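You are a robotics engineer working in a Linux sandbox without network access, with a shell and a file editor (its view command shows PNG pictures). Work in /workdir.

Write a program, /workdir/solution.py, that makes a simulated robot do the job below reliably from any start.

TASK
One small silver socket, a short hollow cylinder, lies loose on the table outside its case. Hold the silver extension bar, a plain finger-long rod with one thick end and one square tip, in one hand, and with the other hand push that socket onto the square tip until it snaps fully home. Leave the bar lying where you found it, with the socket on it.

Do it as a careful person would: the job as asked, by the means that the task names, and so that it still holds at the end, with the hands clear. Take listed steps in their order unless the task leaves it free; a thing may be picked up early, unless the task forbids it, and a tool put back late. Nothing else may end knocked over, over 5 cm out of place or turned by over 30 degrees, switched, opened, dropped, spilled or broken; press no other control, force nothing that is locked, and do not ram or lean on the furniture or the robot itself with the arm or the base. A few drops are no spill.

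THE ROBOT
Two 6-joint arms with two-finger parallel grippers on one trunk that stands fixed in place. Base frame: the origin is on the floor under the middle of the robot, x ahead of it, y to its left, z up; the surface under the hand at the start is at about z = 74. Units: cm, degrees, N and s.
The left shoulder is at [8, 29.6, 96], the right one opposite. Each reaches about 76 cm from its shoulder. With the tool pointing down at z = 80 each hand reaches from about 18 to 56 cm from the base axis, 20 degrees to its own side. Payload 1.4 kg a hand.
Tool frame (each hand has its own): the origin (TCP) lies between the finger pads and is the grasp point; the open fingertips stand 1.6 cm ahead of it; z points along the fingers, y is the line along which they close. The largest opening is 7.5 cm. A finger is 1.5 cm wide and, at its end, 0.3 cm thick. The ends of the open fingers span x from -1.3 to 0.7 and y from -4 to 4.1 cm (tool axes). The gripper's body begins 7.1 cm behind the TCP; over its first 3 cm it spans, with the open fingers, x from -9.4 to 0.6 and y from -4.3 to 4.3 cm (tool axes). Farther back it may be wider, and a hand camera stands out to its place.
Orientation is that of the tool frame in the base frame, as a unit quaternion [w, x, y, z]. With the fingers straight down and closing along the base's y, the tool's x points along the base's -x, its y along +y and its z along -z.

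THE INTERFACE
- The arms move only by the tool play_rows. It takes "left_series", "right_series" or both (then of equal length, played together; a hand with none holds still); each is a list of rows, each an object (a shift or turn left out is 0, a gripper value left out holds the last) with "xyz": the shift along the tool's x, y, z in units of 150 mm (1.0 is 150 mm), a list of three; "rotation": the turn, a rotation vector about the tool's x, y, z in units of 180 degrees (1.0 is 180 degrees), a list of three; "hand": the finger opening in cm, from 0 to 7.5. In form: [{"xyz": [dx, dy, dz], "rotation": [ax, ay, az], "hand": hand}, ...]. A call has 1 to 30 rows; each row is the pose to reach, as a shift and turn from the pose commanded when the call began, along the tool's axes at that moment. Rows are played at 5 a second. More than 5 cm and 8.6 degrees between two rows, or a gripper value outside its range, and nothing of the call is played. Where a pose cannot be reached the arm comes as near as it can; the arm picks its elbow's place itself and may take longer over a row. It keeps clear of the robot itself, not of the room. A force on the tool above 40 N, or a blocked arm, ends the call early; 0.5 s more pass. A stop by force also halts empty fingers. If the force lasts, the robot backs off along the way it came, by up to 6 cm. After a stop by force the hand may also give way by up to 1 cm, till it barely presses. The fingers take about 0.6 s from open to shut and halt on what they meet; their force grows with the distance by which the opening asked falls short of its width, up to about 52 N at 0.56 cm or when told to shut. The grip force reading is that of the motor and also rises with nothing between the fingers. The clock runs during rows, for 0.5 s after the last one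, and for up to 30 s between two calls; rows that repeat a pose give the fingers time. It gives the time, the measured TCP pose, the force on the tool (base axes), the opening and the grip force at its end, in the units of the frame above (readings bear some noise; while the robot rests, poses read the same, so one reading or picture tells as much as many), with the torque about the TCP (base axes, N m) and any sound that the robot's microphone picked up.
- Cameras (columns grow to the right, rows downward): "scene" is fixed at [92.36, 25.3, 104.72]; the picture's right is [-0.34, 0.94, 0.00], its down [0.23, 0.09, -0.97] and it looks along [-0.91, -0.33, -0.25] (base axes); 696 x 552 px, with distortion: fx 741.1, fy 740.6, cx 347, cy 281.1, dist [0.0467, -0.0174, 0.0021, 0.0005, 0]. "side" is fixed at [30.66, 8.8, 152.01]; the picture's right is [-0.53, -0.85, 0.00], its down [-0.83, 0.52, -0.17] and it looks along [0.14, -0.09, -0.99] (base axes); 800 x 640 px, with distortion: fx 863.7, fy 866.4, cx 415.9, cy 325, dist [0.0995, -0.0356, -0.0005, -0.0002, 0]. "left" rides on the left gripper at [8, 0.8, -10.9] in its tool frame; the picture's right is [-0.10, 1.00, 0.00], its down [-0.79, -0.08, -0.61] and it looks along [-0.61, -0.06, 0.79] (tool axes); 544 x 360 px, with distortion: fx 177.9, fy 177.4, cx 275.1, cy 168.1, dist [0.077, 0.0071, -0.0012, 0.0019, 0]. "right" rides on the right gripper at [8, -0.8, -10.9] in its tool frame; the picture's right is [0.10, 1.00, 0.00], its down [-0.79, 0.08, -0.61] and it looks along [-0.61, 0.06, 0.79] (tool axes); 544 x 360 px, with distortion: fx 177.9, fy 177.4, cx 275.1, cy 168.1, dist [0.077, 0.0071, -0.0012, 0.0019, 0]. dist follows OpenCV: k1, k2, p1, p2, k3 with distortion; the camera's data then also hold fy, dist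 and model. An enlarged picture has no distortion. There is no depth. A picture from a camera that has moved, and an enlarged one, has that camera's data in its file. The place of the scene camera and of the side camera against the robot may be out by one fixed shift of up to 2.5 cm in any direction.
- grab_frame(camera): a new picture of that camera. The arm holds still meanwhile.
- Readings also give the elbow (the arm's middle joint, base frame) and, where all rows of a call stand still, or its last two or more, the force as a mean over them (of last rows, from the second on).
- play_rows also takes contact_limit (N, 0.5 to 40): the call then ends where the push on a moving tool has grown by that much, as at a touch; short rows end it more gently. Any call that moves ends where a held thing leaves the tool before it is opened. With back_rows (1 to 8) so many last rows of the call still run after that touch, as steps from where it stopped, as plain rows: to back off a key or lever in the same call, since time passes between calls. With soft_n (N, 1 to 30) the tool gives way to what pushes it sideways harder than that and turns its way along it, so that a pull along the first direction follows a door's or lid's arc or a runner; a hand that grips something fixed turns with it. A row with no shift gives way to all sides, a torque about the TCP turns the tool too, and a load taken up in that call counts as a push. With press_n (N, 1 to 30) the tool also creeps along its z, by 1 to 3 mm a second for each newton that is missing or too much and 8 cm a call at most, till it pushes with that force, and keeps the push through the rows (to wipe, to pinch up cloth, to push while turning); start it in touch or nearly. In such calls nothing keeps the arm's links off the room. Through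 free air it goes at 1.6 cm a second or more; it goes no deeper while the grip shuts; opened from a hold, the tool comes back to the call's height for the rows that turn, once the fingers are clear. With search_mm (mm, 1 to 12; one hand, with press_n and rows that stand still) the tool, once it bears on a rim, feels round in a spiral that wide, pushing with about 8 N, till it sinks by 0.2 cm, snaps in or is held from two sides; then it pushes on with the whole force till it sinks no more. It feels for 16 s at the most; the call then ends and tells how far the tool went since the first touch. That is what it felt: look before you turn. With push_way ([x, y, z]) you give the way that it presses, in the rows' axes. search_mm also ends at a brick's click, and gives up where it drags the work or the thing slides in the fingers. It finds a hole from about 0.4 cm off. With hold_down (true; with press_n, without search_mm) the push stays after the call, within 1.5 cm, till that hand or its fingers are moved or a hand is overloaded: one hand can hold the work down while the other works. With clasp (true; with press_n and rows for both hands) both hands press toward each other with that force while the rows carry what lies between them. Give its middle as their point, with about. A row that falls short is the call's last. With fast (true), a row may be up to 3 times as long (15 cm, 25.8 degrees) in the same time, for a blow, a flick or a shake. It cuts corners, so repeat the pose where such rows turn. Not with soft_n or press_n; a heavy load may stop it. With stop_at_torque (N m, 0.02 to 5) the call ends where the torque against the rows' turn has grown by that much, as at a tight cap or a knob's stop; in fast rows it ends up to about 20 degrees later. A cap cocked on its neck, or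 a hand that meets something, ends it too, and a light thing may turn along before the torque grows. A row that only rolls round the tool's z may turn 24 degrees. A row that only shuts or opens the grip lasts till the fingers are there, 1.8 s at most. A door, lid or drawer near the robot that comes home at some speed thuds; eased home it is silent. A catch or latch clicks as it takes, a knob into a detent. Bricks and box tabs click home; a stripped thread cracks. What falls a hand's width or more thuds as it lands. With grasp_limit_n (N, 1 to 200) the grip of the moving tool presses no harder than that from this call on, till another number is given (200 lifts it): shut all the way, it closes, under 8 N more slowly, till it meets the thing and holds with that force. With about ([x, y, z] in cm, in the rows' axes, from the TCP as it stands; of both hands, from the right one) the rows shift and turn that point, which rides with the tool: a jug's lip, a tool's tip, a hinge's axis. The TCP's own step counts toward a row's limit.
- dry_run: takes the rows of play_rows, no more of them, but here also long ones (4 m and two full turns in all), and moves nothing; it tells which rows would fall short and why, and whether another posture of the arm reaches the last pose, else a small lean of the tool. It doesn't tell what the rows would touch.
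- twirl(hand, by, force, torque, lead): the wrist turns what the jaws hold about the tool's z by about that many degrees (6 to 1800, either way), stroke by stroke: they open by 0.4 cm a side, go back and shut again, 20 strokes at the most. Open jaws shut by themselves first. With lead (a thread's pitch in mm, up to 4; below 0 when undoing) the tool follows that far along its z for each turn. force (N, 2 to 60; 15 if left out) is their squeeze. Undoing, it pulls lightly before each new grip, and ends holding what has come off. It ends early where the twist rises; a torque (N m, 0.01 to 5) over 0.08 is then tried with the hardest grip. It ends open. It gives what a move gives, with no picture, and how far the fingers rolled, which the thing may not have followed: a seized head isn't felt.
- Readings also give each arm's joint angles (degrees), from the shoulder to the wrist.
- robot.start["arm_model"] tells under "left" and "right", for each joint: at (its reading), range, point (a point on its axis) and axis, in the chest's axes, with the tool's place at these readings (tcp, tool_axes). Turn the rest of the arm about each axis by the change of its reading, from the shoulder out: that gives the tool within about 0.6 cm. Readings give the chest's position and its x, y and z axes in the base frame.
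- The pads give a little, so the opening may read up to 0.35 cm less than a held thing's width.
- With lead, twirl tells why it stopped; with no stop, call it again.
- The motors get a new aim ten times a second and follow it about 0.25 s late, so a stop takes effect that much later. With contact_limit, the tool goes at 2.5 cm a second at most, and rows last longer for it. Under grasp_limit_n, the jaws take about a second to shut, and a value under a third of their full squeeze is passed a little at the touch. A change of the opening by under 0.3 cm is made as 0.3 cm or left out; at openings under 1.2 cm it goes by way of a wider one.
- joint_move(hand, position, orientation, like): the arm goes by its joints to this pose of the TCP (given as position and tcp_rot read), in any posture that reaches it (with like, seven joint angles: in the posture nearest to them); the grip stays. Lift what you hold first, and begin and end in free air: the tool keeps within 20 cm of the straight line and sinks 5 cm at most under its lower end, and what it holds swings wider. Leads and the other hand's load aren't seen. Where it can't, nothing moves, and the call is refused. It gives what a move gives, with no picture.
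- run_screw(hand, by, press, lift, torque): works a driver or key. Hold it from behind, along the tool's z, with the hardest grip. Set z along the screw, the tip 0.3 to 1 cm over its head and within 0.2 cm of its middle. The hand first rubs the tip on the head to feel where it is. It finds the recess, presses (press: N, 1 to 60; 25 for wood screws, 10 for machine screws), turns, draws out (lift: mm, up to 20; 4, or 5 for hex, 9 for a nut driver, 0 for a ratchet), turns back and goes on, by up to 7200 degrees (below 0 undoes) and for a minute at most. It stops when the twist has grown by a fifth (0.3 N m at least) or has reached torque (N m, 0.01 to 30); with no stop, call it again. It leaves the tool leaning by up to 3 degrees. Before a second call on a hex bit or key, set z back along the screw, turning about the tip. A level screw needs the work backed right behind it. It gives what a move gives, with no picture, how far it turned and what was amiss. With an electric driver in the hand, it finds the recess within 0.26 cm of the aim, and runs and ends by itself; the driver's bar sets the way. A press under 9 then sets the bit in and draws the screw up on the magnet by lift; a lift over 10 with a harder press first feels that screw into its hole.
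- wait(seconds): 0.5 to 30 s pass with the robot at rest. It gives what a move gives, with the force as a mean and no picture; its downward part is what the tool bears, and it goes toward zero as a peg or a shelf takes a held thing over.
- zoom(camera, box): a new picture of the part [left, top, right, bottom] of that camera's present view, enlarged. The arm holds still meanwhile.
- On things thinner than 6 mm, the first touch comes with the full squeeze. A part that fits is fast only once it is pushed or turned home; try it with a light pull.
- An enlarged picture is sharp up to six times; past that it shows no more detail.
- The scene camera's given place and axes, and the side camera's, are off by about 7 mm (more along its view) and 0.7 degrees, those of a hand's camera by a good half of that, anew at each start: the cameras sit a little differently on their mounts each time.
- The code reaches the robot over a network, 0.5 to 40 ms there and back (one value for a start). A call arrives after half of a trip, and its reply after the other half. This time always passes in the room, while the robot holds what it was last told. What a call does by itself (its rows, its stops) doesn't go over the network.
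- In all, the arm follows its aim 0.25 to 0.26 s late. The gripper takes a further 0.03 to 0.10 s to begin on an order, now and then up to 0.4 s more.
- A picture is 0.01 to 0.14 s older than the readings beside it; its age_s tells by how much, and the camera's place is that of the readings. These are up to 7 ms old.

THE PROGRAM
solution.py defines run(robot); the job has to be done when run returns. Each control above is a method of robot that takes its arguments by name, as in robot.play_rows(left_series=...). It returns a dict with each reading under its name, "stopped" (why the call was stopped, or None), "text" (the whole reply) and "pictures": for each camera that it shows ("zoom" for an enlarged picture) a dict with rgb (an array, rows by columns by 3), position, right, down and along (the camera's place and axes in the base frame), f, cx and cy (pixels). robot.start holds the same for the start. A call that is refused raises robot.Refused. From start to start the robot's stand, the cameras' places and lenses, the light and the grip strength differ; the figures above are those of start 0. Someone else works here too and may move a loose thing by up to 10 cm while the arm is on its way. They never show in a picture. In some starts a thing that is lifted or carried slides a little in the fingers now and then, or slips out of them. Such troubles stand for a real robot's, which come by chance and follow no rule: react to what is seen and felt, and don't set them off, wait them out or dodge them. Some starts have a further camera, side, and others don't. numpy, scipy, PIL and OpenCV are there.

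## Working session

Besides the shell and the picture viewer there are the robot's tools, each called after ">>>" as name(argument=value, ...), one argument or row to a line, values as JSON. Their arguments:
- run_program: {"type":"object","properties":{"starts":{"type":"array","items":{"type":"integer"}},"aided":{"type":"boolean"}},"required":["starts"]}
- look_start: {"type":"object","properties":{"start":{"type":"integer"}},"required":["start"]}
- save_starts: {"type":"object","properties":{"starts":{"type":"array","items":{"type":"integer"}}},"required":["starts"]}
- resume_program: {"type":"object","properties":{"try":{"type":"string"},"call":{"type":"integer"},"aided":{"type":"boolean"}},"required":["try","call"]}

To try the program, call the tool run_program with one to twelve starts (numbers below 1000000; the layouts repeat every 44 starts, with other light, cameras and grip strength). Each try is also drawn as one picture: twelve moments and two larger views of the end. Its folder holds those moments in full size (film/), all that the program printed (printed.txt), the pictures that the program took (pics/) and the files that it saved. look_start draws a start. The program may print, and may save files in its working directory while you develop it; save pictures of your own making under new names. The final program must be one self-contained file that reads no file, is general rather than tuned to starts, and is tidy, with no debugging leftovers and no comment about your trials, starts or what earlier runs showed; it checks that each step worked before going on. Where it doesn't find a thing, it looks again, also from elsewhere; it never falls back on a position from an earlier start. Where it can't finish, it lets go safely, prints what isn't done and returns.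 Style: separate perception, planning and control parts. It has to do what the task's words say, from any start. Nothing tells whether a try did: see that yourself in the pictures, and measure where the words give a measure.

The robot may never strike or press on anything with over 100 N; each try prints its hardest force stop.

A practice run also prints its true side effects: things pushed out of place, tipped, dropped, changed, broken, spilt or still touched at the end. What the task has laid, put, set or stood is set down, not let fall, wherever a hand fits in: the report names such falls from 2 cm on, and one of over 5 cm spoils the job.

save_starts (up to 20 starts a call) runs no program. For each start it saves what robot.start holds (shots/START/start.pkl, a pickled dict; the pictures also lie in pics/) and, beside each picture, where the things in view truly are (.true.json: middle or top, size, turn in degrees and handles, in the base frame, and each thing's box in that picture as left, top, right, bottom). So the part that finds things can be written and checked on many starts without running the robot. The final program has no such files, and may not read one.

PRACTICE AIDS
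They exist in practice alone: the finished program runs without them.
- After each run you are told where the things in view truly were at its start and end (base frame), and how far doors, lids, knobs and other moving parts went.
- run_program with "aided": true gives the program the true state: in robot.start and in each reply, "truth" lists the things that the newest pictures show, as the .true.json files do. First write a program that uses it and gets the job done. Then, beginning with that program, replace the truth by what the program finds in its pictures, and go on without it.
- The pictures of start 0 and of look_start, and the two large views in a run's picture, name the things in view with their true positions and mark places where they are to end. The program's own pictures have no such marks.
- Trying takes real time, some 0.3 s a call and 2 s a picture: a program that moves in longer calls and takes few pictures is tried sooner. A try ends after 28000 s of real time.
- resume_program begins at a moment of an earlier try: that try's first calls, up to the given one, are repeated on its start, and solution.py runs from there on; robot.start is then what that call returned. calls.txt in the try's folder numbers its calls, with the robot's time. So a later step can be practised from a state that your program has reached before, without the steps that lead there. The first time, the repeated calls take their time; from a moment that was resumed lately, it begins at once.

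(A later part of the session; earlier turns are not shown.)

```bash
cd /workdir && ls -la . src dev && wc -l src/*.py && cat dev/build.sh && cat src/a_geometry.py src/b_shapes.py src/c_fit.py
```

```text
.:
total 112
drwxr-xr-x  8 agent agent  4096 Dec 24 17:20 .
drwxr-xr-x 22 root  root   4096 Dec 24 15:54 ..
drwxr-xr-x  2 agent agent  4096 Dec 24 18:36 dev
-rw-r--r--  1 agent agent   950 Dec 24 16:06 mont.py
drwxr-xr-x  2 agent agent  4096 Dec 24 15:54 pics
drwxr-xr-x 46 agent agent  4096 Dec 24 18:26 runs
drwxr-xr-x 50 agent agent  4096 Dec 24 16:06 shots
-rw-r--r--  1 agent agent 70100 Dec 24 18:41 solution.py
drwxr-xr-x  2 agent agent  4096 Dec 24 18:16 src
drwxr-xr-x  3 agent agent  4096 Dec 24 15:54 start0
-rw-r--r--  1 agent agent   553 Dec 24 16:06 summ.py

dev:
total 12620
drwxr-xr-x 2 agent agent     4096 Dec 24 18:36 .
drwxr-xr-x 8 agent agent     4096 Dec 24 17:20 ..
-rw-r--r-- 1 agent agent     1045 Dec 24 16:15 a1.py
-rw-r--r-- 1 agent agent      756 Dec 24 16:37 a10.py
-rw-r--r-- 1 agent agent     2354 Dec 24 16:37 a11.py
-rw-r--r-- 1 agent agent     1410 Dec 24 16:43 a12.py
-rw-r--r-- 1 agent agent      638 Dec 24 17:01 a13.py
-rw-r--r-- 1 agent agent      520 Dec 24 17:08 a14.py
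-rw-r--r-- 1 agent agent      848 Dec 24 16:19 a2.py
-rw-r--r-- 1 agent agent     1747 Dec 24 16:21 a3.pkl
-rw-r--r-- 1 agent agent     1567 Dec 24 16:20 a3.py
-rw-r--r-- 1 agent agent     1034 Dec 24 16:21 a4.py
-rw-r--r-- 1 agent agent     1686 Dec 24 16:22 a5.py
-rw-r--r-- 1 agent agent      854 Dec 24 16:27 a6.py
-rw-r--r-- 1 agent agent     1105 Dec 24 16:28 a7.py
-rw-r--r-- 1 agent agent 12615405 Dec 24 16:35 a8.pkl
-rw-r--r-- 1 agent agent     1065 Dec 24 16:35 a8.py
-rw-r--r-- 1 agent agent      763 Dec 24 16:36 a9.py
-rw-r--r-- 1 agent agent     2289 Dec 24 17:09 base.py
-rw-r--r-- 1 agent agent     4656 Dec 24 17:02 batch.py
-rwxr-xr-x 1 agent agent      378 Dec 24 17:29 build.sh
-rw-r--r-- 1 agent agent     1651 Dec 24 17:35 collect.py
-rw-r--r-- 1 agent agent     7843 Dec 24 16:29 ctl.py
-rw-r--r-- 1 agent agent      704 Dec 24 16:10 e1.py
-rw-r--r-- 1 agent agent     1128 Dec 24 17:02 e10.py
-rw-r--r-- 1 agent agent      989 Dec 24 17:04 e11.py
-rw-r--r-- 1 agent agent     1045 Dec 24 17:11 e12.py
-rw-r--r-- 1 agent agent     1626 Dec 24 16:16 e2.py
-rw-r--r-- 1 agent agent     1204 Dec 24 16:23 e3.py
-rw-r--r-- 1 agent agent     1570 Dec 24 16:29 e4.py
-rw-r--r-- 1 agent agent      749 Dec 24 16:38 e5.py
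-rw-r--r-- 1 agent agent     1644 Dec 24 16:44 e6.py
-rw-r--r-- 1 agent agent      663 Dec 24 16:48 e7.py
-rw-r--r-- 1 agent agent      545 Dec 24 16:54 e8.py
-rw-r--r-- 1 agent agent      855 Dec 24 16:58 e9.py
-rw-r--r-- 1 agent agent     6967 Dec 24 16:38 fit.py
-rw-r--r-- 1 agent agent     3847 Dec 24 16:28 fit2.py
-rw-r--r-- 1 agent agent    64198 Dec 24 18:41 full.py
-rw-r--r-- 1 agent agent     5902 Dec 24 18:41 hooks.py
-rw-r--r-- 1 agent agent     2253 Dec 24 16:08 kin.py
-rw-r--r-- 1 agent agent      119 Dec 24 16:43 lib.py
-rw-r--r-- 1 agent agent      740 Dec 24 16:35 m.py
-rw-r--r-- 1 agent agent      104 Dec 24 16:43 mk.sh
-rw-r--r-- 1 agent agent     4221 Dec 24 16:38 pair.py
-rw-r--r-- 1 agent agent      834 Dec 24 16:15 plot.py
-rw-r--r-- 1 agent agent     1578 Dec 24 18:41 replay.py
-rw-r--r-- 1 agent agent      667 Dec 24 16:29 res.py
-rw-r--r-- 1 agent agent      730 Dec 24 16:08 t1.py
-rw-r--r-- 1 agent agent      515 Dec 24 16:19 t2.py
-rw-r--r-- 1 agent agent     1291 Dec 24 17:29 t3.py
-rw-r--r-- 1 agent agent      633 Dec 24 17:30 t4.py
-rw-r--r-- 1 agent agent     1434 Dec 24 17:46 t5.py
-rw-r--r-- 1 agent agent      772 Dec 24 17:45 t6.py
-rw-r--r-- 1 agent agent     1473 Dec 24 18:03 x1.py
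-rw-r--r-- 1 agent agent     1439 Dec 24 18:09 x2.py
-rw-r--r-- 1 agent agent      455 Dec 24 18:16 x3.py

src:
total 84
drwxr-xr-x 2 agent agent  4096 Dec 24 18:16 .
drwxr-xr-x 8 agent agent  4096 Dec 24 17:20 ..
-rw-r--r-- 1 agent agent  4144 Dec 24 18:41 a_geometry.py
-rw-r--r-- 1 agent agent  6578 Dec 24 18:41 b_shapes.py
-rw-r--r-- 1 agent agent  7884 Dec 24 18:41 c_fit.py
-rw-r--r-- 1 agent agent  3015 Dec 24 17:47 d_camera.py
-rw-r--r-- 1 agent agent  3260 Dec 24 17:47 e_search.py
-rw-r--r-- 1 agent agent  7781 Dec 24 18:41 f_pair.py
-rw-r--r-- 1 agent agent 10765 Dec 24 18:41 g_plan.py
-rw-r--r-- 1 agent agent  5791 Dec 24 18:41 h_rig.py
-rw-r--r-- 1 agent agent 14968 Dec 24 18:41 i_job.py
  123 src/a_geometry.py
  126 src/b_shapes.py
  139 src/c_fit.py
   54 src/d_camera.py
   58 src/e_search.py
  142 src/f_pair.py
  206 src/g_plan.py
  104 src/h_rig.py
  317 src/i_job.py
 1269 total
#!/bin/bash
# usage: build.sh [extra dev files]  -> solution.py
cd /workdir
python3 - "$@" <<'P'
import sys,glob
parts=[open(f).read().strip('\n') for f in sorted(glob.glob('src/*.py'))]
text='\n\n\n'.join(parts)+'\n'
open('dev/full.py','w').write(text)
for f in sys.argv[1:]: text+=open('dev/'+f).read()
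open('solution.py','w').write(text)
compile(text,'solution.py','exec')
P
"""Push a loose socket onto the square tip of an extension bar, with two arms.

One hand takes the bar by its thick end, the other the socket by its hex end, so that each hand
camera looks along its own part at the other one.  The cameras line the parts up just above the
table, the arms press them together, and the bar is laid back where it was found.

Units are cm, radians and N.  Poses are 4x4 matrices.  A part's frame has its origin in the
part's rear face and its z along the axis, toward the end that mates.
"""
from collections import namedtuple

import cv2
import numpy as np
from scipy.linalg import block_diag
from scipy.spatial.transform import Rotation

HANDS = ("left", "right")
OTHER = {"left": "right", "right": "left"}
SIDE = {"left": 1.0, "right": -1.0}
TABLE_Z = 74.0
DEGREE = np.pi / 180
RANDOM = np.random.default_rng(0)


class Setback(Exception):
    """A step did not work; the job goes on from whatever state things are in."""


# ======================================================================================
# Geometry
# ======================================================================================

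def unit(vector):
    vector = np.asarray(vector, float)
    return vector / np.linalg.norm(vector, axis=-1, keepdims=True)


def least_squares(matrix, wanted):
    return np.linalg.lstsq(matrix, wanted, rcond=None)[0]


def rotation(vector):
    return Rotation.from_rotvec(vector).as_matrix()


def nearest_rotation(axes):
    """The rotation whose columns are nearest to these three axes."""
    left, _, right = np.linalg.svd(np.transpose(axes))
    return left @ right


def turn_between(start, end):
    """Rotation vector, in the outer frame, that takes one orientation to another."""
    return Rotation.from_matrix(end[..., :3, :3] @ np.swapaxes(start[..., :3, :3], -1, -2)).as_rotvec()


def frame(axes=np.eye(3), origin=(0.0, 0.0, 0.0)):
    pose = np.zeros(np.broadcast_shapes(np.shape(axes)[:-2], np.shape(origin)[:-1]) + (4, 4))
    pose[..., :3, :3], pose[..., :3, 3], pose[..., 3, 3] = axes, origin, 1.0
    return pose


def inverse(pose):
    return frame(pose[:3, :3].T, -pose[:3, :3].T @ pose[:3, 3])


def transform(pose, points):
    return np.asarray(points, float) @ pose[:3, :3].T + pose[:3, 3]


def shifted(pose, shift):
    return frame(pose[..., :3, :3], pose[..., :3, 3] + shift)


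def raised(pose, height):
    return shifted(pose, [0.0, 0.0, height])


def screw(angle=0.0, distance=0.0):
    """A turn about z and a shift along it."""
    return frame(rotation(np.multiply.outer(angle, [0.0, 0.0, 1.0])), [0.0, 0.0, distance])


def on_axis(pose, distance):
    return pose[..., :3, 3] + distance * pose[..., :3, 2]


def heading_of(pose):
    return np.arctan2(pose[1, 2], pose[0, 2])


def level_frame(origin, heading):
    """A frame with its z level along the heading and its x straight down."""
    return frame(screw(heading)[..., :3, :3] @ [[0, 0, 1], [0, 1, 0], [-1, 0, 0]], origin)


def nudged(pose, pivot, steps):
    """Poses shifted and turned by steps (n x 6) about the point `pivot` of their own z axis."""
    axes = rotation(steps[..., 3:]) @ pose[..., :3, :3]
    return frame(axes, on_axis(pose, pivot) + steps[..., :3] - pivot * axes[..., 2])


def steps_from(reference, pivot, poses):
    """The reverse of nudged."""
    return np.concatenate([on_axis(poses, pivot) - on_axis(reference, pivot), turn_between(reference, poses)], -1)


def apart(pose, other, lever):
    """How far two poses differ, with a turn counted by what it does at a lever."""
    return np.linalg.norm(pose[:3, 3] - other[:3, 3]) + lever * np.linalg.norm(turn_between(pose, other))


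def spread(pose, across, along, tilt, roll, depth=0.0):
    """Covariance of a part's pose (tilt and roll in degrees; depth along the line from the origin)."""
    axial, ray = np.outer(pose[:3, 2], pose[:3, 2]), unit(pose[:3, 3])
    radial = np.eye(3) - axial
    return block_diag(across ** 2 * radial + along ** 2 * axial + depth ** 2 * np.outer(ray, ray),
                      (tilt ** 2 * radial + roll ** 2 * axial) * DEGREE ** 2)


FACING = frame(np.diag([1.0, -1.0, -1.0]))


# ======================================================================================
# Perception: the shapes that are looked for
# ======================================================================================

Edges = namedtuple("Edges", "points tangents weights")


def circle_edge(radius, z, weight, count=32):
    angle = np.arange(count) * 2 * np.pi / count
    cos, sin = np.cos(angle), np.sin(angle)
    return Edges(np.c_[radius * cos, radius * sin, np.full(count, z)], np.c_[-sin, cos, 0 * cos],
                 np.full(count, weight))


def line_edge(start, end, weight, count):
    start, end = np.array(start, float), np.array(end, float)
    share = (np.arange(count)[:, None] + 0.5) / count
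    return Edges(start + share * (end - start), np.tile(unit(end - start), (count, 1)), np.full(count, weight))


def corners(half_width, z, sides):
    angle = (np.arange(sides) + 0.5) * 2 * np.pi / sides
    radius = np.broadcast_to(half_width, 2) / np.cos(np.pi / sides)
    return np.c_[radius[0] * np.cos(angle), radius[1] * np.sin(angle), np.full(sides, z)]


def polygon_edges(half_width, z, sides, weight):
    points = corners(half_width, z, sides)
    return [line_edge(points[i - 1], points[i], weight, 24 // sides) for i in range(sides)]


def joined(edges):
    return Edges(*(np.concatenate(column) for column in zip(*edges)))


class Part:
    """A turned part: its profile (z, radius), its sharp edges and perhaps a square tip."""

    RAY_STEPS = np.r_[0.06, 0.1, np.arange(0.2, 3, 0.12), np.arange(3, 20, 0.3)][:, None]

    def __init__(self, name, profile, edges, period, tip=None):
        self.name, self.profile, self.tip = name, np.array(profile, float), tip
        self.period = period  # roll within which either end shows all its looks
        self.radius = self.profile[0, 1]
        self.length = tip[2] if tip else self.profile[-1, 0]
        if tip:
            half, start, end = tip
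            edges = edges + polygon_edges(half, end, 4, 1.3) + polygon_edges(half, start, 4, 0.6)
            edges += [line_edge(a, b, 1.0, 5) for a, b in zip(corners(half, start, 4), corners(half, end, 4))]
        self.sharp = joined(edges)

    def rolls(self):
        """Rolls to try where the roll is not known."""
        return np.arange(0, self.period - 1e-6, 15 * DEGREE)

    def contains(self, points, margin=-0.025):
        z, radius = points[..., 2], np.hypot(points[..., 0], points[..., 1])
        inside = (z > -margin) & (z < self.profile[-1, 0] + margin) & (radius < np.interp(z, *self.profile.T) + margin)
        if self.tip:
            half, start, end = self.tip
            inside |= (z > start) & (z < end + margin) & (np.abs(points[..., :2]).max(-1) < half + margin)
        return inside

    def silhouette(self, eye):
        bearing, distance = np.arctan2(eye[1], eye[0]), np.hypot(eye[0], eye[1])
        for (z0, r0), (z1, r1) in zip(self.profile[:-1], self.profile[1:]):
            grazing = (r0 + (r1 - r0) / (z1 - z0) * (eye[2] - z0)) / distance
            if abs(grazing) < 1 and z1 - z0 > 0.12:
                for angle in bearing + np.arccos(grazing) * np.array([1, -1]):
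                    cos, sin = np.cos(angle), np.sin(angle)
                    yield line_edge([r0 * cos, r0 * sin, z0], [r1 * cos, r1 * sin, z1], 0.6,
                                    max(1, int((z1 - z0) / 0.2)))

    def edges(self, eye, hides=None):
        """The edges that show from the eye; `hides` tells which points lie inside other things."""
        points, tangents, weights = joined([self.sharp, *self.silhouette(eye)])
        rays = unit(eye - points)
        way = points[:, None] + rays[:, None] * self.RAY_STEPS
        free = ~(self.contains(way) | (hides(way) if hides else False)).any(1)
        points, tangents, weights, rays = points[free], tangents[free], weights[free], rays[free]
        apart = np.linalg.norm(rays[:, None] - rays, axis=2) * np.linalg.norm(eye)
        runs = unit(np.cross(tangents, rays) + 1e-9)
        crowding = (np.exp(-(apart / 0.11) ** 2) * (runs @ runs.T) ** 8).sum(1)
        return Edges(points, tangents, 1.3 * weights / np.maximum(crowding, 1.0))

    def streaks(self, eye):
        """Lines along the side that faces the eye: reflections on polished metal run that way."""
        z, angle = np.meshgrid(np.linspace(0.3, self.profile[-1, 0] - 0.3, 8), np.linspace(-0.6, 0.6, 5))
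        z, angle = z.ravel(), angle.ravel() + np.arctan2(eye[1], eye[0])
        radius = np.interp(z, *self.profile.T)
        return Edges(np.c_[radius * np.cos(angle), radius * np.sin(angle), z], np.tile([0, 0, 1.0], (40, 1)), np.ones(40))


class Fingers:
    """The two fingers in the tool frame."""

    def __init__(self, opening):
        self.half = opening / 2

    def contains(self, points, margin=0.04):
        x, y, back = points[..., 0], np.abs(points[..., 1]) - self.half, 1.6 - points[..., 2]
        thickness = 0.3 + 0.195 * back + 0.25 * np.maximum(back - 2.8, 0)
        return ((back > -margin) & (x < 0.57 + margin) & (x > -0.52 - 0.91 * back - margin)
                & (y > -margin) & (y < thickness + margin))

    def edges(self, eye, hides=None):
        lines = [([0.57, 0.36, 1.3], [0.57, 0.83, -1.1], 14), ([-0.7, 0, 1.4], [-2.25, 0, -0.3], 12),
                 ([0.3, 0, 1.6], [-0.45, 0, 1.6], 4), ([0.52, 0.08, 1.55], [0.52, 0.22, 1.55], 3)]
        outward = np.array([0, self.half, 0])
        return joined([line_edge((start + outward) * [1, side, 1], (end + outward) * [1, side, 1], 1.0, count)
                       for start, end, count in lines for side in (1, -1)])


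BAR_PROFILE = [(0, 0.83), (1.77, 0.83), (2.15, 0.605), (6.38, 0.605), (6.47, 0.485)]
BAR_EDGES = [circle_edge(0.81, 0, 1.0), circle_edge(0.83, 1.29, 0.7), *polygon_edges((0.475, 0.52), 0, 4, 1.3)]
BAR = Part("bar", BAR_PROFILE, BAR_EDGES, np.pi, tip=(0.47, 6.47, 7.5))
SOCKET = Part("socket", [(0, 0.805), (1.33, 0.805), (1.43, 0.815), (2.5, 0.815)],
              [circle_edge(0.775, 0, 1.0), circle_edge(0.76, 1.38, 0.7), circle_edge(0.79, 2.5, 1.0),
               *polygon_edges(0.54, 0, 6, 1.3), *polygon_edges((0.468, 0.515), 2.5, 4, 1.3)], np.pi / 2)
HEX_ROLLS = np.arange(3) * np.pi / 3  # the hex end leaves these open for the square end
SEATED_GAP = -1.0  # from the end of the tip to the socket's face, when the socket is home
FITTED_BAR = Part("bar with its socket", BAR_PROFILE + [(6.5, 0.815), (9.0, 0.805)],
                  BAR_EDGES + [circle_edge(0.79, 6.5, 1.0), circle_edge(0.8, 7.62, 0.7), circle_edge(0.775, 9.0, 1.0)],
                  np.pi)


# ======================================================================================
# Perception: fitting a shape to the edges in a picture
# ======================================================================================

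Fit = namedtuple("Fit", "pose score information")


class Picture:
    """An undistorted picture, as a field of edge directions that does not depend on the light."""

    def __init__(self, data):
        self.rgb, self.focal, self.centre = data["rgb"], data["f"], np.array([data["cx"], data["cy"]])
        image = 16 * np.sqrt(cv2.GaussianBlur(self.rgb.astype(np.float32), (0, 0), 1.0) + 10)
        dx, dy = cv2.Sobel(image, -1, 1, 0, scale=1 / 8), cv2.Sobel(image, -1, 0, 1, scale=1 / 8)
        cos, sin = (dx * dx - dy * dy).mean(2), (2 * dx * dy).mean(2)
        energy = np.hypot(cos, sin) + 1e-9
        cos, sin, slope = cos / energy, sin / energy, np.sqrt(energy)
        noise = max(0.8, 3 * np.percentile(slope, 30))
        weight = slope / (noise + 0.6 * slope + 0.9 * cv2.GaussianBlur(slope, (0, 0), 3))
        field = weight[..., None] * np.dstack([cos, sin, cos * cos - sin * sin, 2 * cos * sin])
        self.fields = {0: field.astype(np.float32)}

    def field(self, blur):
        if blur not in self.fields:
            self.fields[blur] = cv2.GaussianBlur(self.fields[0], (0, 0), blur) * np.float32(np.hypot(1, blur / 2))
        return self.fields[blur]

    def pixels(self, points):
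        return points[..., :2] / points[..., 2:] * self.focal + self.centre

    def project(self, edges, poses):
        """Edge points in the camera frame, their pixels and their normals in the picture."""
        axes = np.swapaxes(poses[:, :3, :3], 1, 2)
        points, tangents = edges.points @ axes + poses[:, None, :3, 3], edges.tangents @ axes
        run = unit(tangents[..., :2] - points[..., :2] / points[..., 2:] * tangents[..., 2:] + 1e-12)
        return points, self.pixels(points), run[..., ::-1] * [-1, 1]

    def strength(self, pixels, normals, blur):
        """How clearly an edge with this normal runs through each pixel."""
        cos, sin = normals[..., 0] ** 2 - normals[..., 1] ** 2, 2 * normals[..., 0] * normals[..., 1]
        places = pixels.reshape(-1, *pixels.shape[-2:]).astype(np.float32)
        found = cv2.remap(self.field(blur), places, None, cv2.INTER_LINEAR).reshape(pixels.shape[:-1] + (4,))
        return (0.6 * (found[..., 0] * cos + found[..., 1] * sin)
                + 0.4 * (found[..., 2] * (cos * cos - sin * sin) + found[..., 3] * 2 * cos * sin))

    def scores(self, edges, poses, blur=0):
        _, pixels, normals = self.project(edges, poses)
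        return self.strength(pixels, normals, blur) @ edges.weights / max(edges.weights.sum(), 25.0)


class Search:
    """Finds a shape near an expected pose (camera frame), within a covariance about the pivot."""

    CHAINS = 24

    def __init__(self, picture, shape, expected, covariance, pivot=0.0, hides=None):
        self.picture, self.shape, self.expected, self.pivot = picture, shape, expected, pivot
        self.covariance, self.prior = covariance, np.linalg.inv(covariance + 1e-10 * np.eye(6))
        self.hides = hides  # for points in the camera frame

    def edges(self, pose):
        hides = self.hides and (lambda points: self.hides(transform(pose, points), pose))
        return self.shape.edges(inverse(pose)[:3, 3], hides)

    def merit(self, edges, poses, blur):
        steps = steps_from(self.expected, self.pivot, poses)
        return self.picture.scores(edges, poses, blur) - 0.004 * ((steps @ self.prior) * steps).sum(1)

    def best(self, edges, poses, blur, count):
        return poses[np.argsort(-self.merit(edges, poses, blur))[:count]]

    def climb(self, edges, poses, widths):
        """Gauss-Newton steps that pull each edge point onto the picture's edge within a width."""
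        offsets = np.linspace(-2, 2, 9)[:, None]
        for width in widths:
            points, pixels, normals = self.picture.project(edges, poses)
            across = pixels[:, None] + width * offsets[..., None] * normals[:, None]
            pull = self.picture.strength(across, normals[:, None], 0 if width < 2.5 else 1.5 if width < 5 else 4)
            pull = np.maximum(pull, 0) ** 3 * np.exp(-offsets ** 2 / 2)
            total = pull.sum(1) + 1e-9
            miss = width * (pull * offsets).sum(1) / total
            depth = points[..., 2:]
            slope = np.concatenate([normals, -(normals * points[..., :2]).sum(-1, keepdims=True) / depth], -1)
            slope *= self.picture.focal / depth
            jacobian = np.concatenate([slope, np.cross(points - on_axis(poses, self.pivot)[:, None], slope)], -1)
            trust = edges.weights * total / (total + 0.15) / (2 * width) ** 2
            weighted = np.swapaxes(jacobian * trust[..., None], 1, 2)
            information = weighted @ jacobian
            away = steps_from(self.expected, self.pivot, poses)
            steps = np.linalg.solve(information + self.prior, 1.5 * weighted @ miss[..., None] - self.prior @ away[..., None])
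            poses = nudged(poses, self.pivot, steps[..., 0])
        return poses, information

    def scan(self):
        """Rough poses: a grid across the line of sight, then random depths and tilts."""
        edges, place = self.edges(self.expected), on_axis(self.expected, self.pivot)
        if len(edges.points) < 8 or place[2] < 3.0:
            return []
        ray = unit(place)
        sideways = unit(np.cross([0, 1, 0], ray))
        plane = np.array([sideways, np.cross(ray, sideways)])
        pitch = 4 * place[2] / self.picture.focal
        reach = 2.5 * np.sqrt(np.diag(plane @ self.covariance[:3, :3] @ plane.T))
        nx, ny = np.minimum(reach / pitch, 40).astype(int) + 1
        grid = np.mgrid[-nx:nx + 1, -ny:ny + 1].reshape(2, -1).T * pitch @ plane
        poses = self.best(edges, shifted(self.expected, grid), 4, 12)
        steps = RANDOM.multivariate_normal(np.zeros(6), self.covariance, 600)
        jitter = RANDOM.normal(0, min(pitch / 2, reach.min() / 2.5), (600, 2)) @ plane
        steps[:, :3] = np.outer(steps[:, :3] @ ray, ray) + jitter
        steps[:12] = 0
        poses = self.best(edges, nudged(poses[np.arange(600) % len(poses)], self.pivot, steps), 4, self.CHAINS)
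        return self.best(edges, self.climb(edges, poses, (6, 6, 4, 4, 3, 3, 2, 2))[0], 1.5, 2)

    def polish(self, pose):
        edges = self.edges(pose)
        if len(edges.points) < 8:
            return Fit(pose, 0.0, np.zeros((6, 6)))
        scatter = np.linalg.inv(self.climb(edges, pose[None], (2,))[1][0] / 40 + self.prior)
        steps = RANDOM.multivariate_normal(np.zeros(6), (scatter + scatter.T) / 2, self.CHAINS)
        steps[0] = 0
        poses, information = self.climb(edges, nudged(pose, self.pivot, steps), (2.4, 2.4, 2, 2, 1.5, 1.5, 1.2, 1.2, 1.2))
        merits = self.merit(edges, poses, 0)
        best = merits.argmax()
        return Fit(poses[best], float(merits[best]), information[best])


def fit_shape(picture, shape, expected, covariance, pivot=0.0, hides=None, rolls=(0.0,)):
    """The best fit over the given rolls, and the roll that it started from."""
    rough = []
    for roll in rolls:
        search = Search(picture, shape, expected @ screw(roll), covariance, pivot, hides)
        rough += [(search.merit(search.edges(pose), pose[None], 1.5)[0], roll, search, pose) for pose in search.scan()]
    fits = [(search.polish(pose), roll) for _, roll, search, pose in sorted(rough, key=lambda r: -r[0])[:4]]
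    return max(fits, key=lambda f: f[0].score, default=(Fit(expected, 0.0, np.zeros((6, 6))), 0.0))


def streakiness(picture, part, poses):
    """A bonus for each of some nearby poses, as far as the picture's streaks run along the part."""
    return 0.4 * picture.scores(part.streaks(inverse(poses[len(poses) // 2])[:3, 3]), poses)
```

```bash
cd /workdir && cat src/d_camera.py src/e_search.py src/f_pair.py
```

```text
# ======================================================================================
# Perception: the hand cameras
# ======================================================================================

SEEN = 0.33  # score from which a fit counts as the thing itself


class Camera:
    """A hand's camera.  Poses that go in and out are in that hand's tool frame."""

    SHARPEST = 6.0

    def __init__(self, robot, hand, tool):
        data = robot.start["pictures"][hand]
        self.robot, self.hand, self.calibrated = robot, hand, False
        axes = nearest_rotation([data["right"], data["down"], data["along"]])
        self.mount = inverse(tool) @ frame(axes, data["position"])
        self.size = np.array(data["rgb"].shape[1::-1], float)
        self.matrix = np.array([[data["f"], 0, data["cx"]], [0, data.get("fy", data["f"]), data["cy"]], [0, 0, 1]])
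        self.distortion = np.array(data.get("dist", np.zeros(5)), float)

    def framing(self, points, margin):
        """The middle and the magnification of a picture that shows these points."""
        points = transform(inverse(self.mount), points)
        pixels = cv2.projectPoints(points, np.zeros(3), np.zeros(3), self.matrix, self.distortion)[0][:, 0]
        border = margin * self.matrix[0, 0] / np.maximum(points[:, 2:], 1.0)
        low, high = (pixels - border).min(0), (pixels + border).max(0)
        return (low + high) / 2, np.clip((self.size / (high - low)).min(), 1.0, self.SHARPEST)

    def zoom(self, middle, magnification):
        half = self.size / 2 / magnification
        middle = np.clip(middle, half, self.size - half)
        reply = self.robot.zoom(camera=self.hand, box=np.r_[middle - half, middle + half].tolist())
        return Picture(reply["pictures"]["zoom"])

    def look_at(self, part, pose, margin):
        return self.zoom(*self.framing(transform(pose, [[0, 0, 0], [0, 0, part.length]]), margin))

    def calibrate(self, opening):
        """Corrects the camera's place on the hand from where it sees the open fingers."""
        picture = self.zoom(*self.framing([[0, opening / 2, 1.6], [0, -opening / 2, 1.6], [0, 0, -1.5]], 1.3))
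        expected = inverse(self.mount)
        fit, _ = fit_shape(picture, Fingers(opening), expected, spread(expected, 0.45, 0.45, 0.1, 0.1))
        if fit.score > SEEN:
            self.mount, self.calibrated = inverse(fit.pose), True

    def locate(self, picture, part, poses, opening, doubt, rolls=(0.0,)):
        """The best fit of a part near one of some poses; doubt gives the arguments of spread."""
        fingers = Fingers(opening)
        fits = [fit_shape(picture, part, expected, spread(expected, *doubt), part.length / 2,
                          lambda points, _: fingers.contains(transform(self.mount, points)), rolls)[0]
                for expected in inverse(self.mount) @ poses]
        fit = max(fits, key=lambda fit: fit.score + streakiness(picture, part, fit.pose[None])[0])
        return fit._replace(pose=self.mount @ fit.pose)
# ======================================================================================
# Perception: a part somewhere on the table
# ======================================================================================

def lying_at(part, middle, heading):
    """The pose of a part that lies on the table with its middle over this point."""
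    return level_frame([middle[0], middle[1], TABLE_Z + part.radius], heading) @ screw(0.0, -part.length / 2)


def reversed_pose(part, pose):
    """The pose of the part in the same place, end for end."""
    return pose @ screw(0.0, part.length) @ FACING


def on_table(part, pose, eye):
    """The pose moved along the line of sight till the part lies level on the table."""
    ray = on_axis(pose, part.length / 2) - eye[:3, 3]
    return lying_at(part, eye[:3, 3] + ray * (TABLE_Z + part.radius - eye[2, 3]) / ray[2], heading_of(pose))


def glinting_spots(picture, eye, part, count=3):
    """Points of the table with a patch of sharp contrasts of the part's size, and plain table around it."""
    image = np.log(cv2.GaussianBlur(picture.rgb.astype(np.float32).mean(2), (0, 0), 1.0) + 15)
    slope = np.hypot(cv2.Sobel(image, -1, 1, 0), cv2.Sobel(image, -1, 0, 1)) / 8
    busy = cv2.GaussianBlur(np.clip((slope - 4 * np.median(slope)) / 0.03, 0, 1), (0, 0), 1.5)
    x, y = np.mgrid[18:74:0.25, -45:45:0.25]
    table = np.dstack([x, y, np.full_like(x, TABLE_Z + part.radius)])
    points = transform(inverse(eye), table)
    points[..., 2] = np.maximum(points[..., 2], 0.1)
    busy = cv2.remap(busy, picture.pixels(points).astype(np.float32), None, cv2.INTER_LINEAR, borderValue=0.2)
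    u, v = np.mgrid[-7:7.1:0.25, -7:7.1:0.25]
    scores = np.zeros_like(busy)
    for heading in np.arange(0, np.pi, np.pi / 16):
        along, across = u * np.cos(heading) + v * np.sin(heading), v * np.cos(heading) - u * np.sin(heading)
        distance = np.hypot(np.maximum(np.abs(along) - part.length / 2 + 0.7, 0), across)
        inside, ring = distance < 0.7, np.abs(distance - 2.3) < 0.5
        scores = np.maximum(scores, cv2.filter2D(busy, -1, inside / inside.sum() - 1.3 * ring / ring.sum()))
    spots = []
    while len(spots) < count and scores.max() > 0.35:
        spots.append(table[np.unravel_index(scores.argmax(), scores.shape)])
        scores[np.linalg.norm(table - spots[-1], axis=2) < part.length / 2 + 1.5] = 0
    return spots


def rough_poses(picture, eye, part, middle, count=4):
    """The likeliest poses of a part that lies near a point of the table, over all headings."""
    shifts = np.c_[np.mgrid[-1.35:1.4:0.15, -1.35:1.4:0.15].reshape(2, -1).T, np.zeros(19 * 19)]
    trials = []
    for heading in np.arange(0, 2 * np.pi, min(0.2, 0.7 / part.length)):
        pose = lying_at(part, middle, heading)
        edges, poses = part.edges(transform(inverse(pose), eye[:3, 3])), inverse(eye) @ shifted(pose, shifts)
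        scores = picture.scores(edges, poses, 4) + streakiness(picture, part, poses)
        trials.append((scores.max(), eye @ poses[scores.argmax()]))
    best = []
    for _, pose in sorted(trials, key=lambda trial: -trial[0]):
        if all(pose[:3, 2] @ other[:3, 2] < np.cos(20 * DEGREE) for other in best):
            best.append(pose)
    return best[:count]
# ======================================================================================
# Perception: the two held parts against each other
# ======================================================================================

class Thing:
    """What is known of the bar or the socket."""

    def __init__(self, part, hand):
        self.part, self.hand = part, hand
        self.held = None  # its pose in the tool frame, while it is in the hand
        self.hold = None  # which of the planned holds that is, unless it has slid far from it
        self.place = None  # where it was last known to be


class Pair:
    """Kalman filter over each part's pose in its hand and the skew between the two arms' readings."""

    SKEW = slice(12, 18)

    def __init__(self, rig, cameras, bar, socket):
        self.rig, self.cameras, self.things = rig, cameras, (bar, socket)
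        self.skew = np.eye(4)
        self.covariance = block_diag(*[spread(thing.held, 0.15, 0.25, 2.0, 6.0) for thing in self.things],
                                     np.zeros((6, 6)))
        self.loosen_skew(1.5, 3.0)

    def readings(self):
        return [self.rig.tool(thing.hand) for thing in self.things]

    def changed(self, readings, change):
        held = [nudged(thing.held, 0.0, change[6 * i:6 * i + 6]) for i, thing in enumerate(self.things)]
        face = frame(origin=on_axis(self.skew @ readings[1] @ self.things[1].held, SOCKET.length))
        return held, nudged(face, 0.0, change[self.SKEW]) @ inverse(face) @ self.skew

    def poses(self, readings, change=np.zeros(18)):
        """Both tools and both parts, in the frame that the bar's arm reads."""
        held, skew = self.changed(readings, change)
        tools = [readings[0], skew @ readings[1]]
        return tools, [tool @ pose for tool, pose in zip(tools, held)]

    def face(self):
        """The socket's face as seen from the end of the tip, and the quarter turn nearest to its roll."""
        _, (bar, socket) = self.poses(self.readings())
        face = inverse(bar @ screw(0.0, BAR.length)) @ socket @ screw(0.0, SOCKET.length) @ FACING
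        return face, np.round(np.arctan2(face[1, 0], face[0, 0]) / (np.pi / 2)) * np.pi / 2

    def misfit(self):
        """Shift (two sideways, then the gap) and turn of the socket against the tip, in the bar's axes."""
        face, quarter = self.face()
        return steps_from(screw(quarter), 0.0, face)

    def socket_tool(self, gap):
        """The pose to be read from the socket's arm when the socket is in line, at this gap."""
        bar, socket = self.things
        face = self.rig.tool(bar.hand) @ bar.held @ screw(self.face()[1], BAR.length + gap)
        return inverse(self.skew) @ face @ FACING @ screw(0.0, -SOCKET.length) @ inverse(socket.held)

    def sliding(self, index):
        """The covariance of a part's sliding between the flat pads."""
        block, covariance = slice(6 * index, 6 * index + 6), np.zeros((18, 18))
        covariance[block, block] = np.diag(np.square([0.4, 0.0, 0.4, 0.0, 6 * DEGREE, 0.0]))
        covariance[block, block] += spread(self.things[index].held, 0.03, 0.03, 0.5, 8.0)
        return covariance

    def loosen_skew(self, shift, turn):
        self.covariance[self.SKEW, self.SKEW] += np.diag([shift ** 2] * 3 + [(turn * DEGREE) ** 2] * 3)

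    def pictures(self, readings):
        """For each camera, a picture of each part: a single one where that is sharp enough."""
        tools, parts = self.poses(readings)
        pictures = {}
        for viewer, thing in enumerate(self.things):
            camera, far = self.cameras[thing.hand], self.things[1 - viewer].part.length
            own = transform(inverse(tools[viewer]) @ parts[viewer], [[0, 0, 0], [0, 0, thing.part.length]])
            other = transform(inverse(tools[viewer]) @ parts[1 - viewer], [[0, 0, far], [0, 0, max(0.0, far - 4)]])
            margin = 1.15 + 2 * np.sqrt(self.covariance[self.SKEW, self.SKEW].diagonal()[:3].max())
            middle, magnification = camera.framing(np.vstack([own, other]), 1.15)
            if magnification > 3.5 and margin < 2.0:
                pictures[viewer, 0] = pictures[viewer, 1] = camera.zoom(middle, magnification)
            else:
                pictures[viewer, viewer] = camera.zoom(*camera.framing(own, 1.3))
                pictures[viewer, 1 - viewer] = camera.zoom(*camera.framing(other, margin))
        return pictures

    def blockers(self, readings, viewer, index):
        """Tells which points of a camera's frame lie in the fingers or in the other part."""
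        tools, parts = self.poses(readings)
        eye = tools[viewer] @ self.cameras[self.things[viewer].hand].mount
        fingers = [Fingers(self.rig.opening(thing.hand)) for thing in self.things]

        def hides(points, pose):
            moved = parts[index] @ inverse(pose)
            frames = [eye, eye] if viewer == index else [moved if i == index else eye for i in (0, 1)]
            hidden = self.things[1 - index].part.contains(transform(inverse(parts[1 - index]) @ eye, points))
            for i in (0, 1):
                hidden |= fingers[i].contains(transform(inverse(tools[i]) @ frames[i], points))
            return hidden
        return hides

    def sight(self, picture, readings, viewer, index, rolls=(0.0,)):
        """Fits one part in one camera's picture and takes the result into the filter."""
        thing, mount = self.things[index], self.cameras[self.things[viewer].hand].mount
        pivot, hides = (0.0 if viewer == index else thing.part.length), self.blockers(readings, viewer, index)

        def predicted(change):
            tools, parts = self.poses(readings, change)
            return inverse(tools[viewer] @ mount) @ parts[index]

        expected = predicted(np.zeros(18))
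        jacobian = steps_from(expected, pivot, np.array([predicted(step) for step in 1e-4 * np.eye(18)])).T / 1e-4
        noise = spread(expected, 0.01, 0.01, 0.2, 0.5, 0.05)
        prior = jacobian @ self.covariance @ jacobian.T + noise
        fit, roll = fit_shape(picture, thing.part, expected, prior, pivot, hides, rolls)
        if viewer == index:
            loose = prior + jacobian @ self.sliding(index) @ jacobian.T
            slid, _ = fit_shape(picture, thing.part, expected, loose, pivot, hides)
            if slid.score > fit.score + 0.1:
                self.covariance += self.sliding(index)
                fit, prior = slid, loose
        if fit.score > SEEN:
            thing.held = thing.held @ screw(roll)
            certainty = np.linalg.inv(prior)
            error = np.linalg.inv(fit.information + 1e-6 * certainty) + noise
            gain = self.covariance @ jacobian.T @ certainty
            held, self.skew = self.changed(readings, gain @ steps_from(expected @ screw(roll), pivot, fit.pose))
            self.things[0].held, self.things[1].held = held
            self.covariance -= gain @ (prior - np.linalg.inv(np.linalg.inv(error) + certainty)) @ gain.T
            self.covariance = (self.covariance + self.covariance.T) / 2
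        return fit.score > SEEN

    def look(self, square_rolls=(0.0,)):
        """Updates all from both cameras, till each has seen both parts."""
        for _ in range(3):
            readings = self.readings()
            self.covariance += (self.sliding(0) + self.sliding(1)) / 300
            pictures = self.pictures(readings)
            if all([self.sight(pictures[viewer, index], readings, viewer, index,
                               square_rolls if (viewer, index) == (0, 1) else (0.0,))
                    for viewer, index in ((0, 0), (1, 1), (1, 0), (0, 1))]):
                return
            self.loosen_skew(0.5, 1.5)
        raise Setback("the two parts are not both seen from both hands")
```

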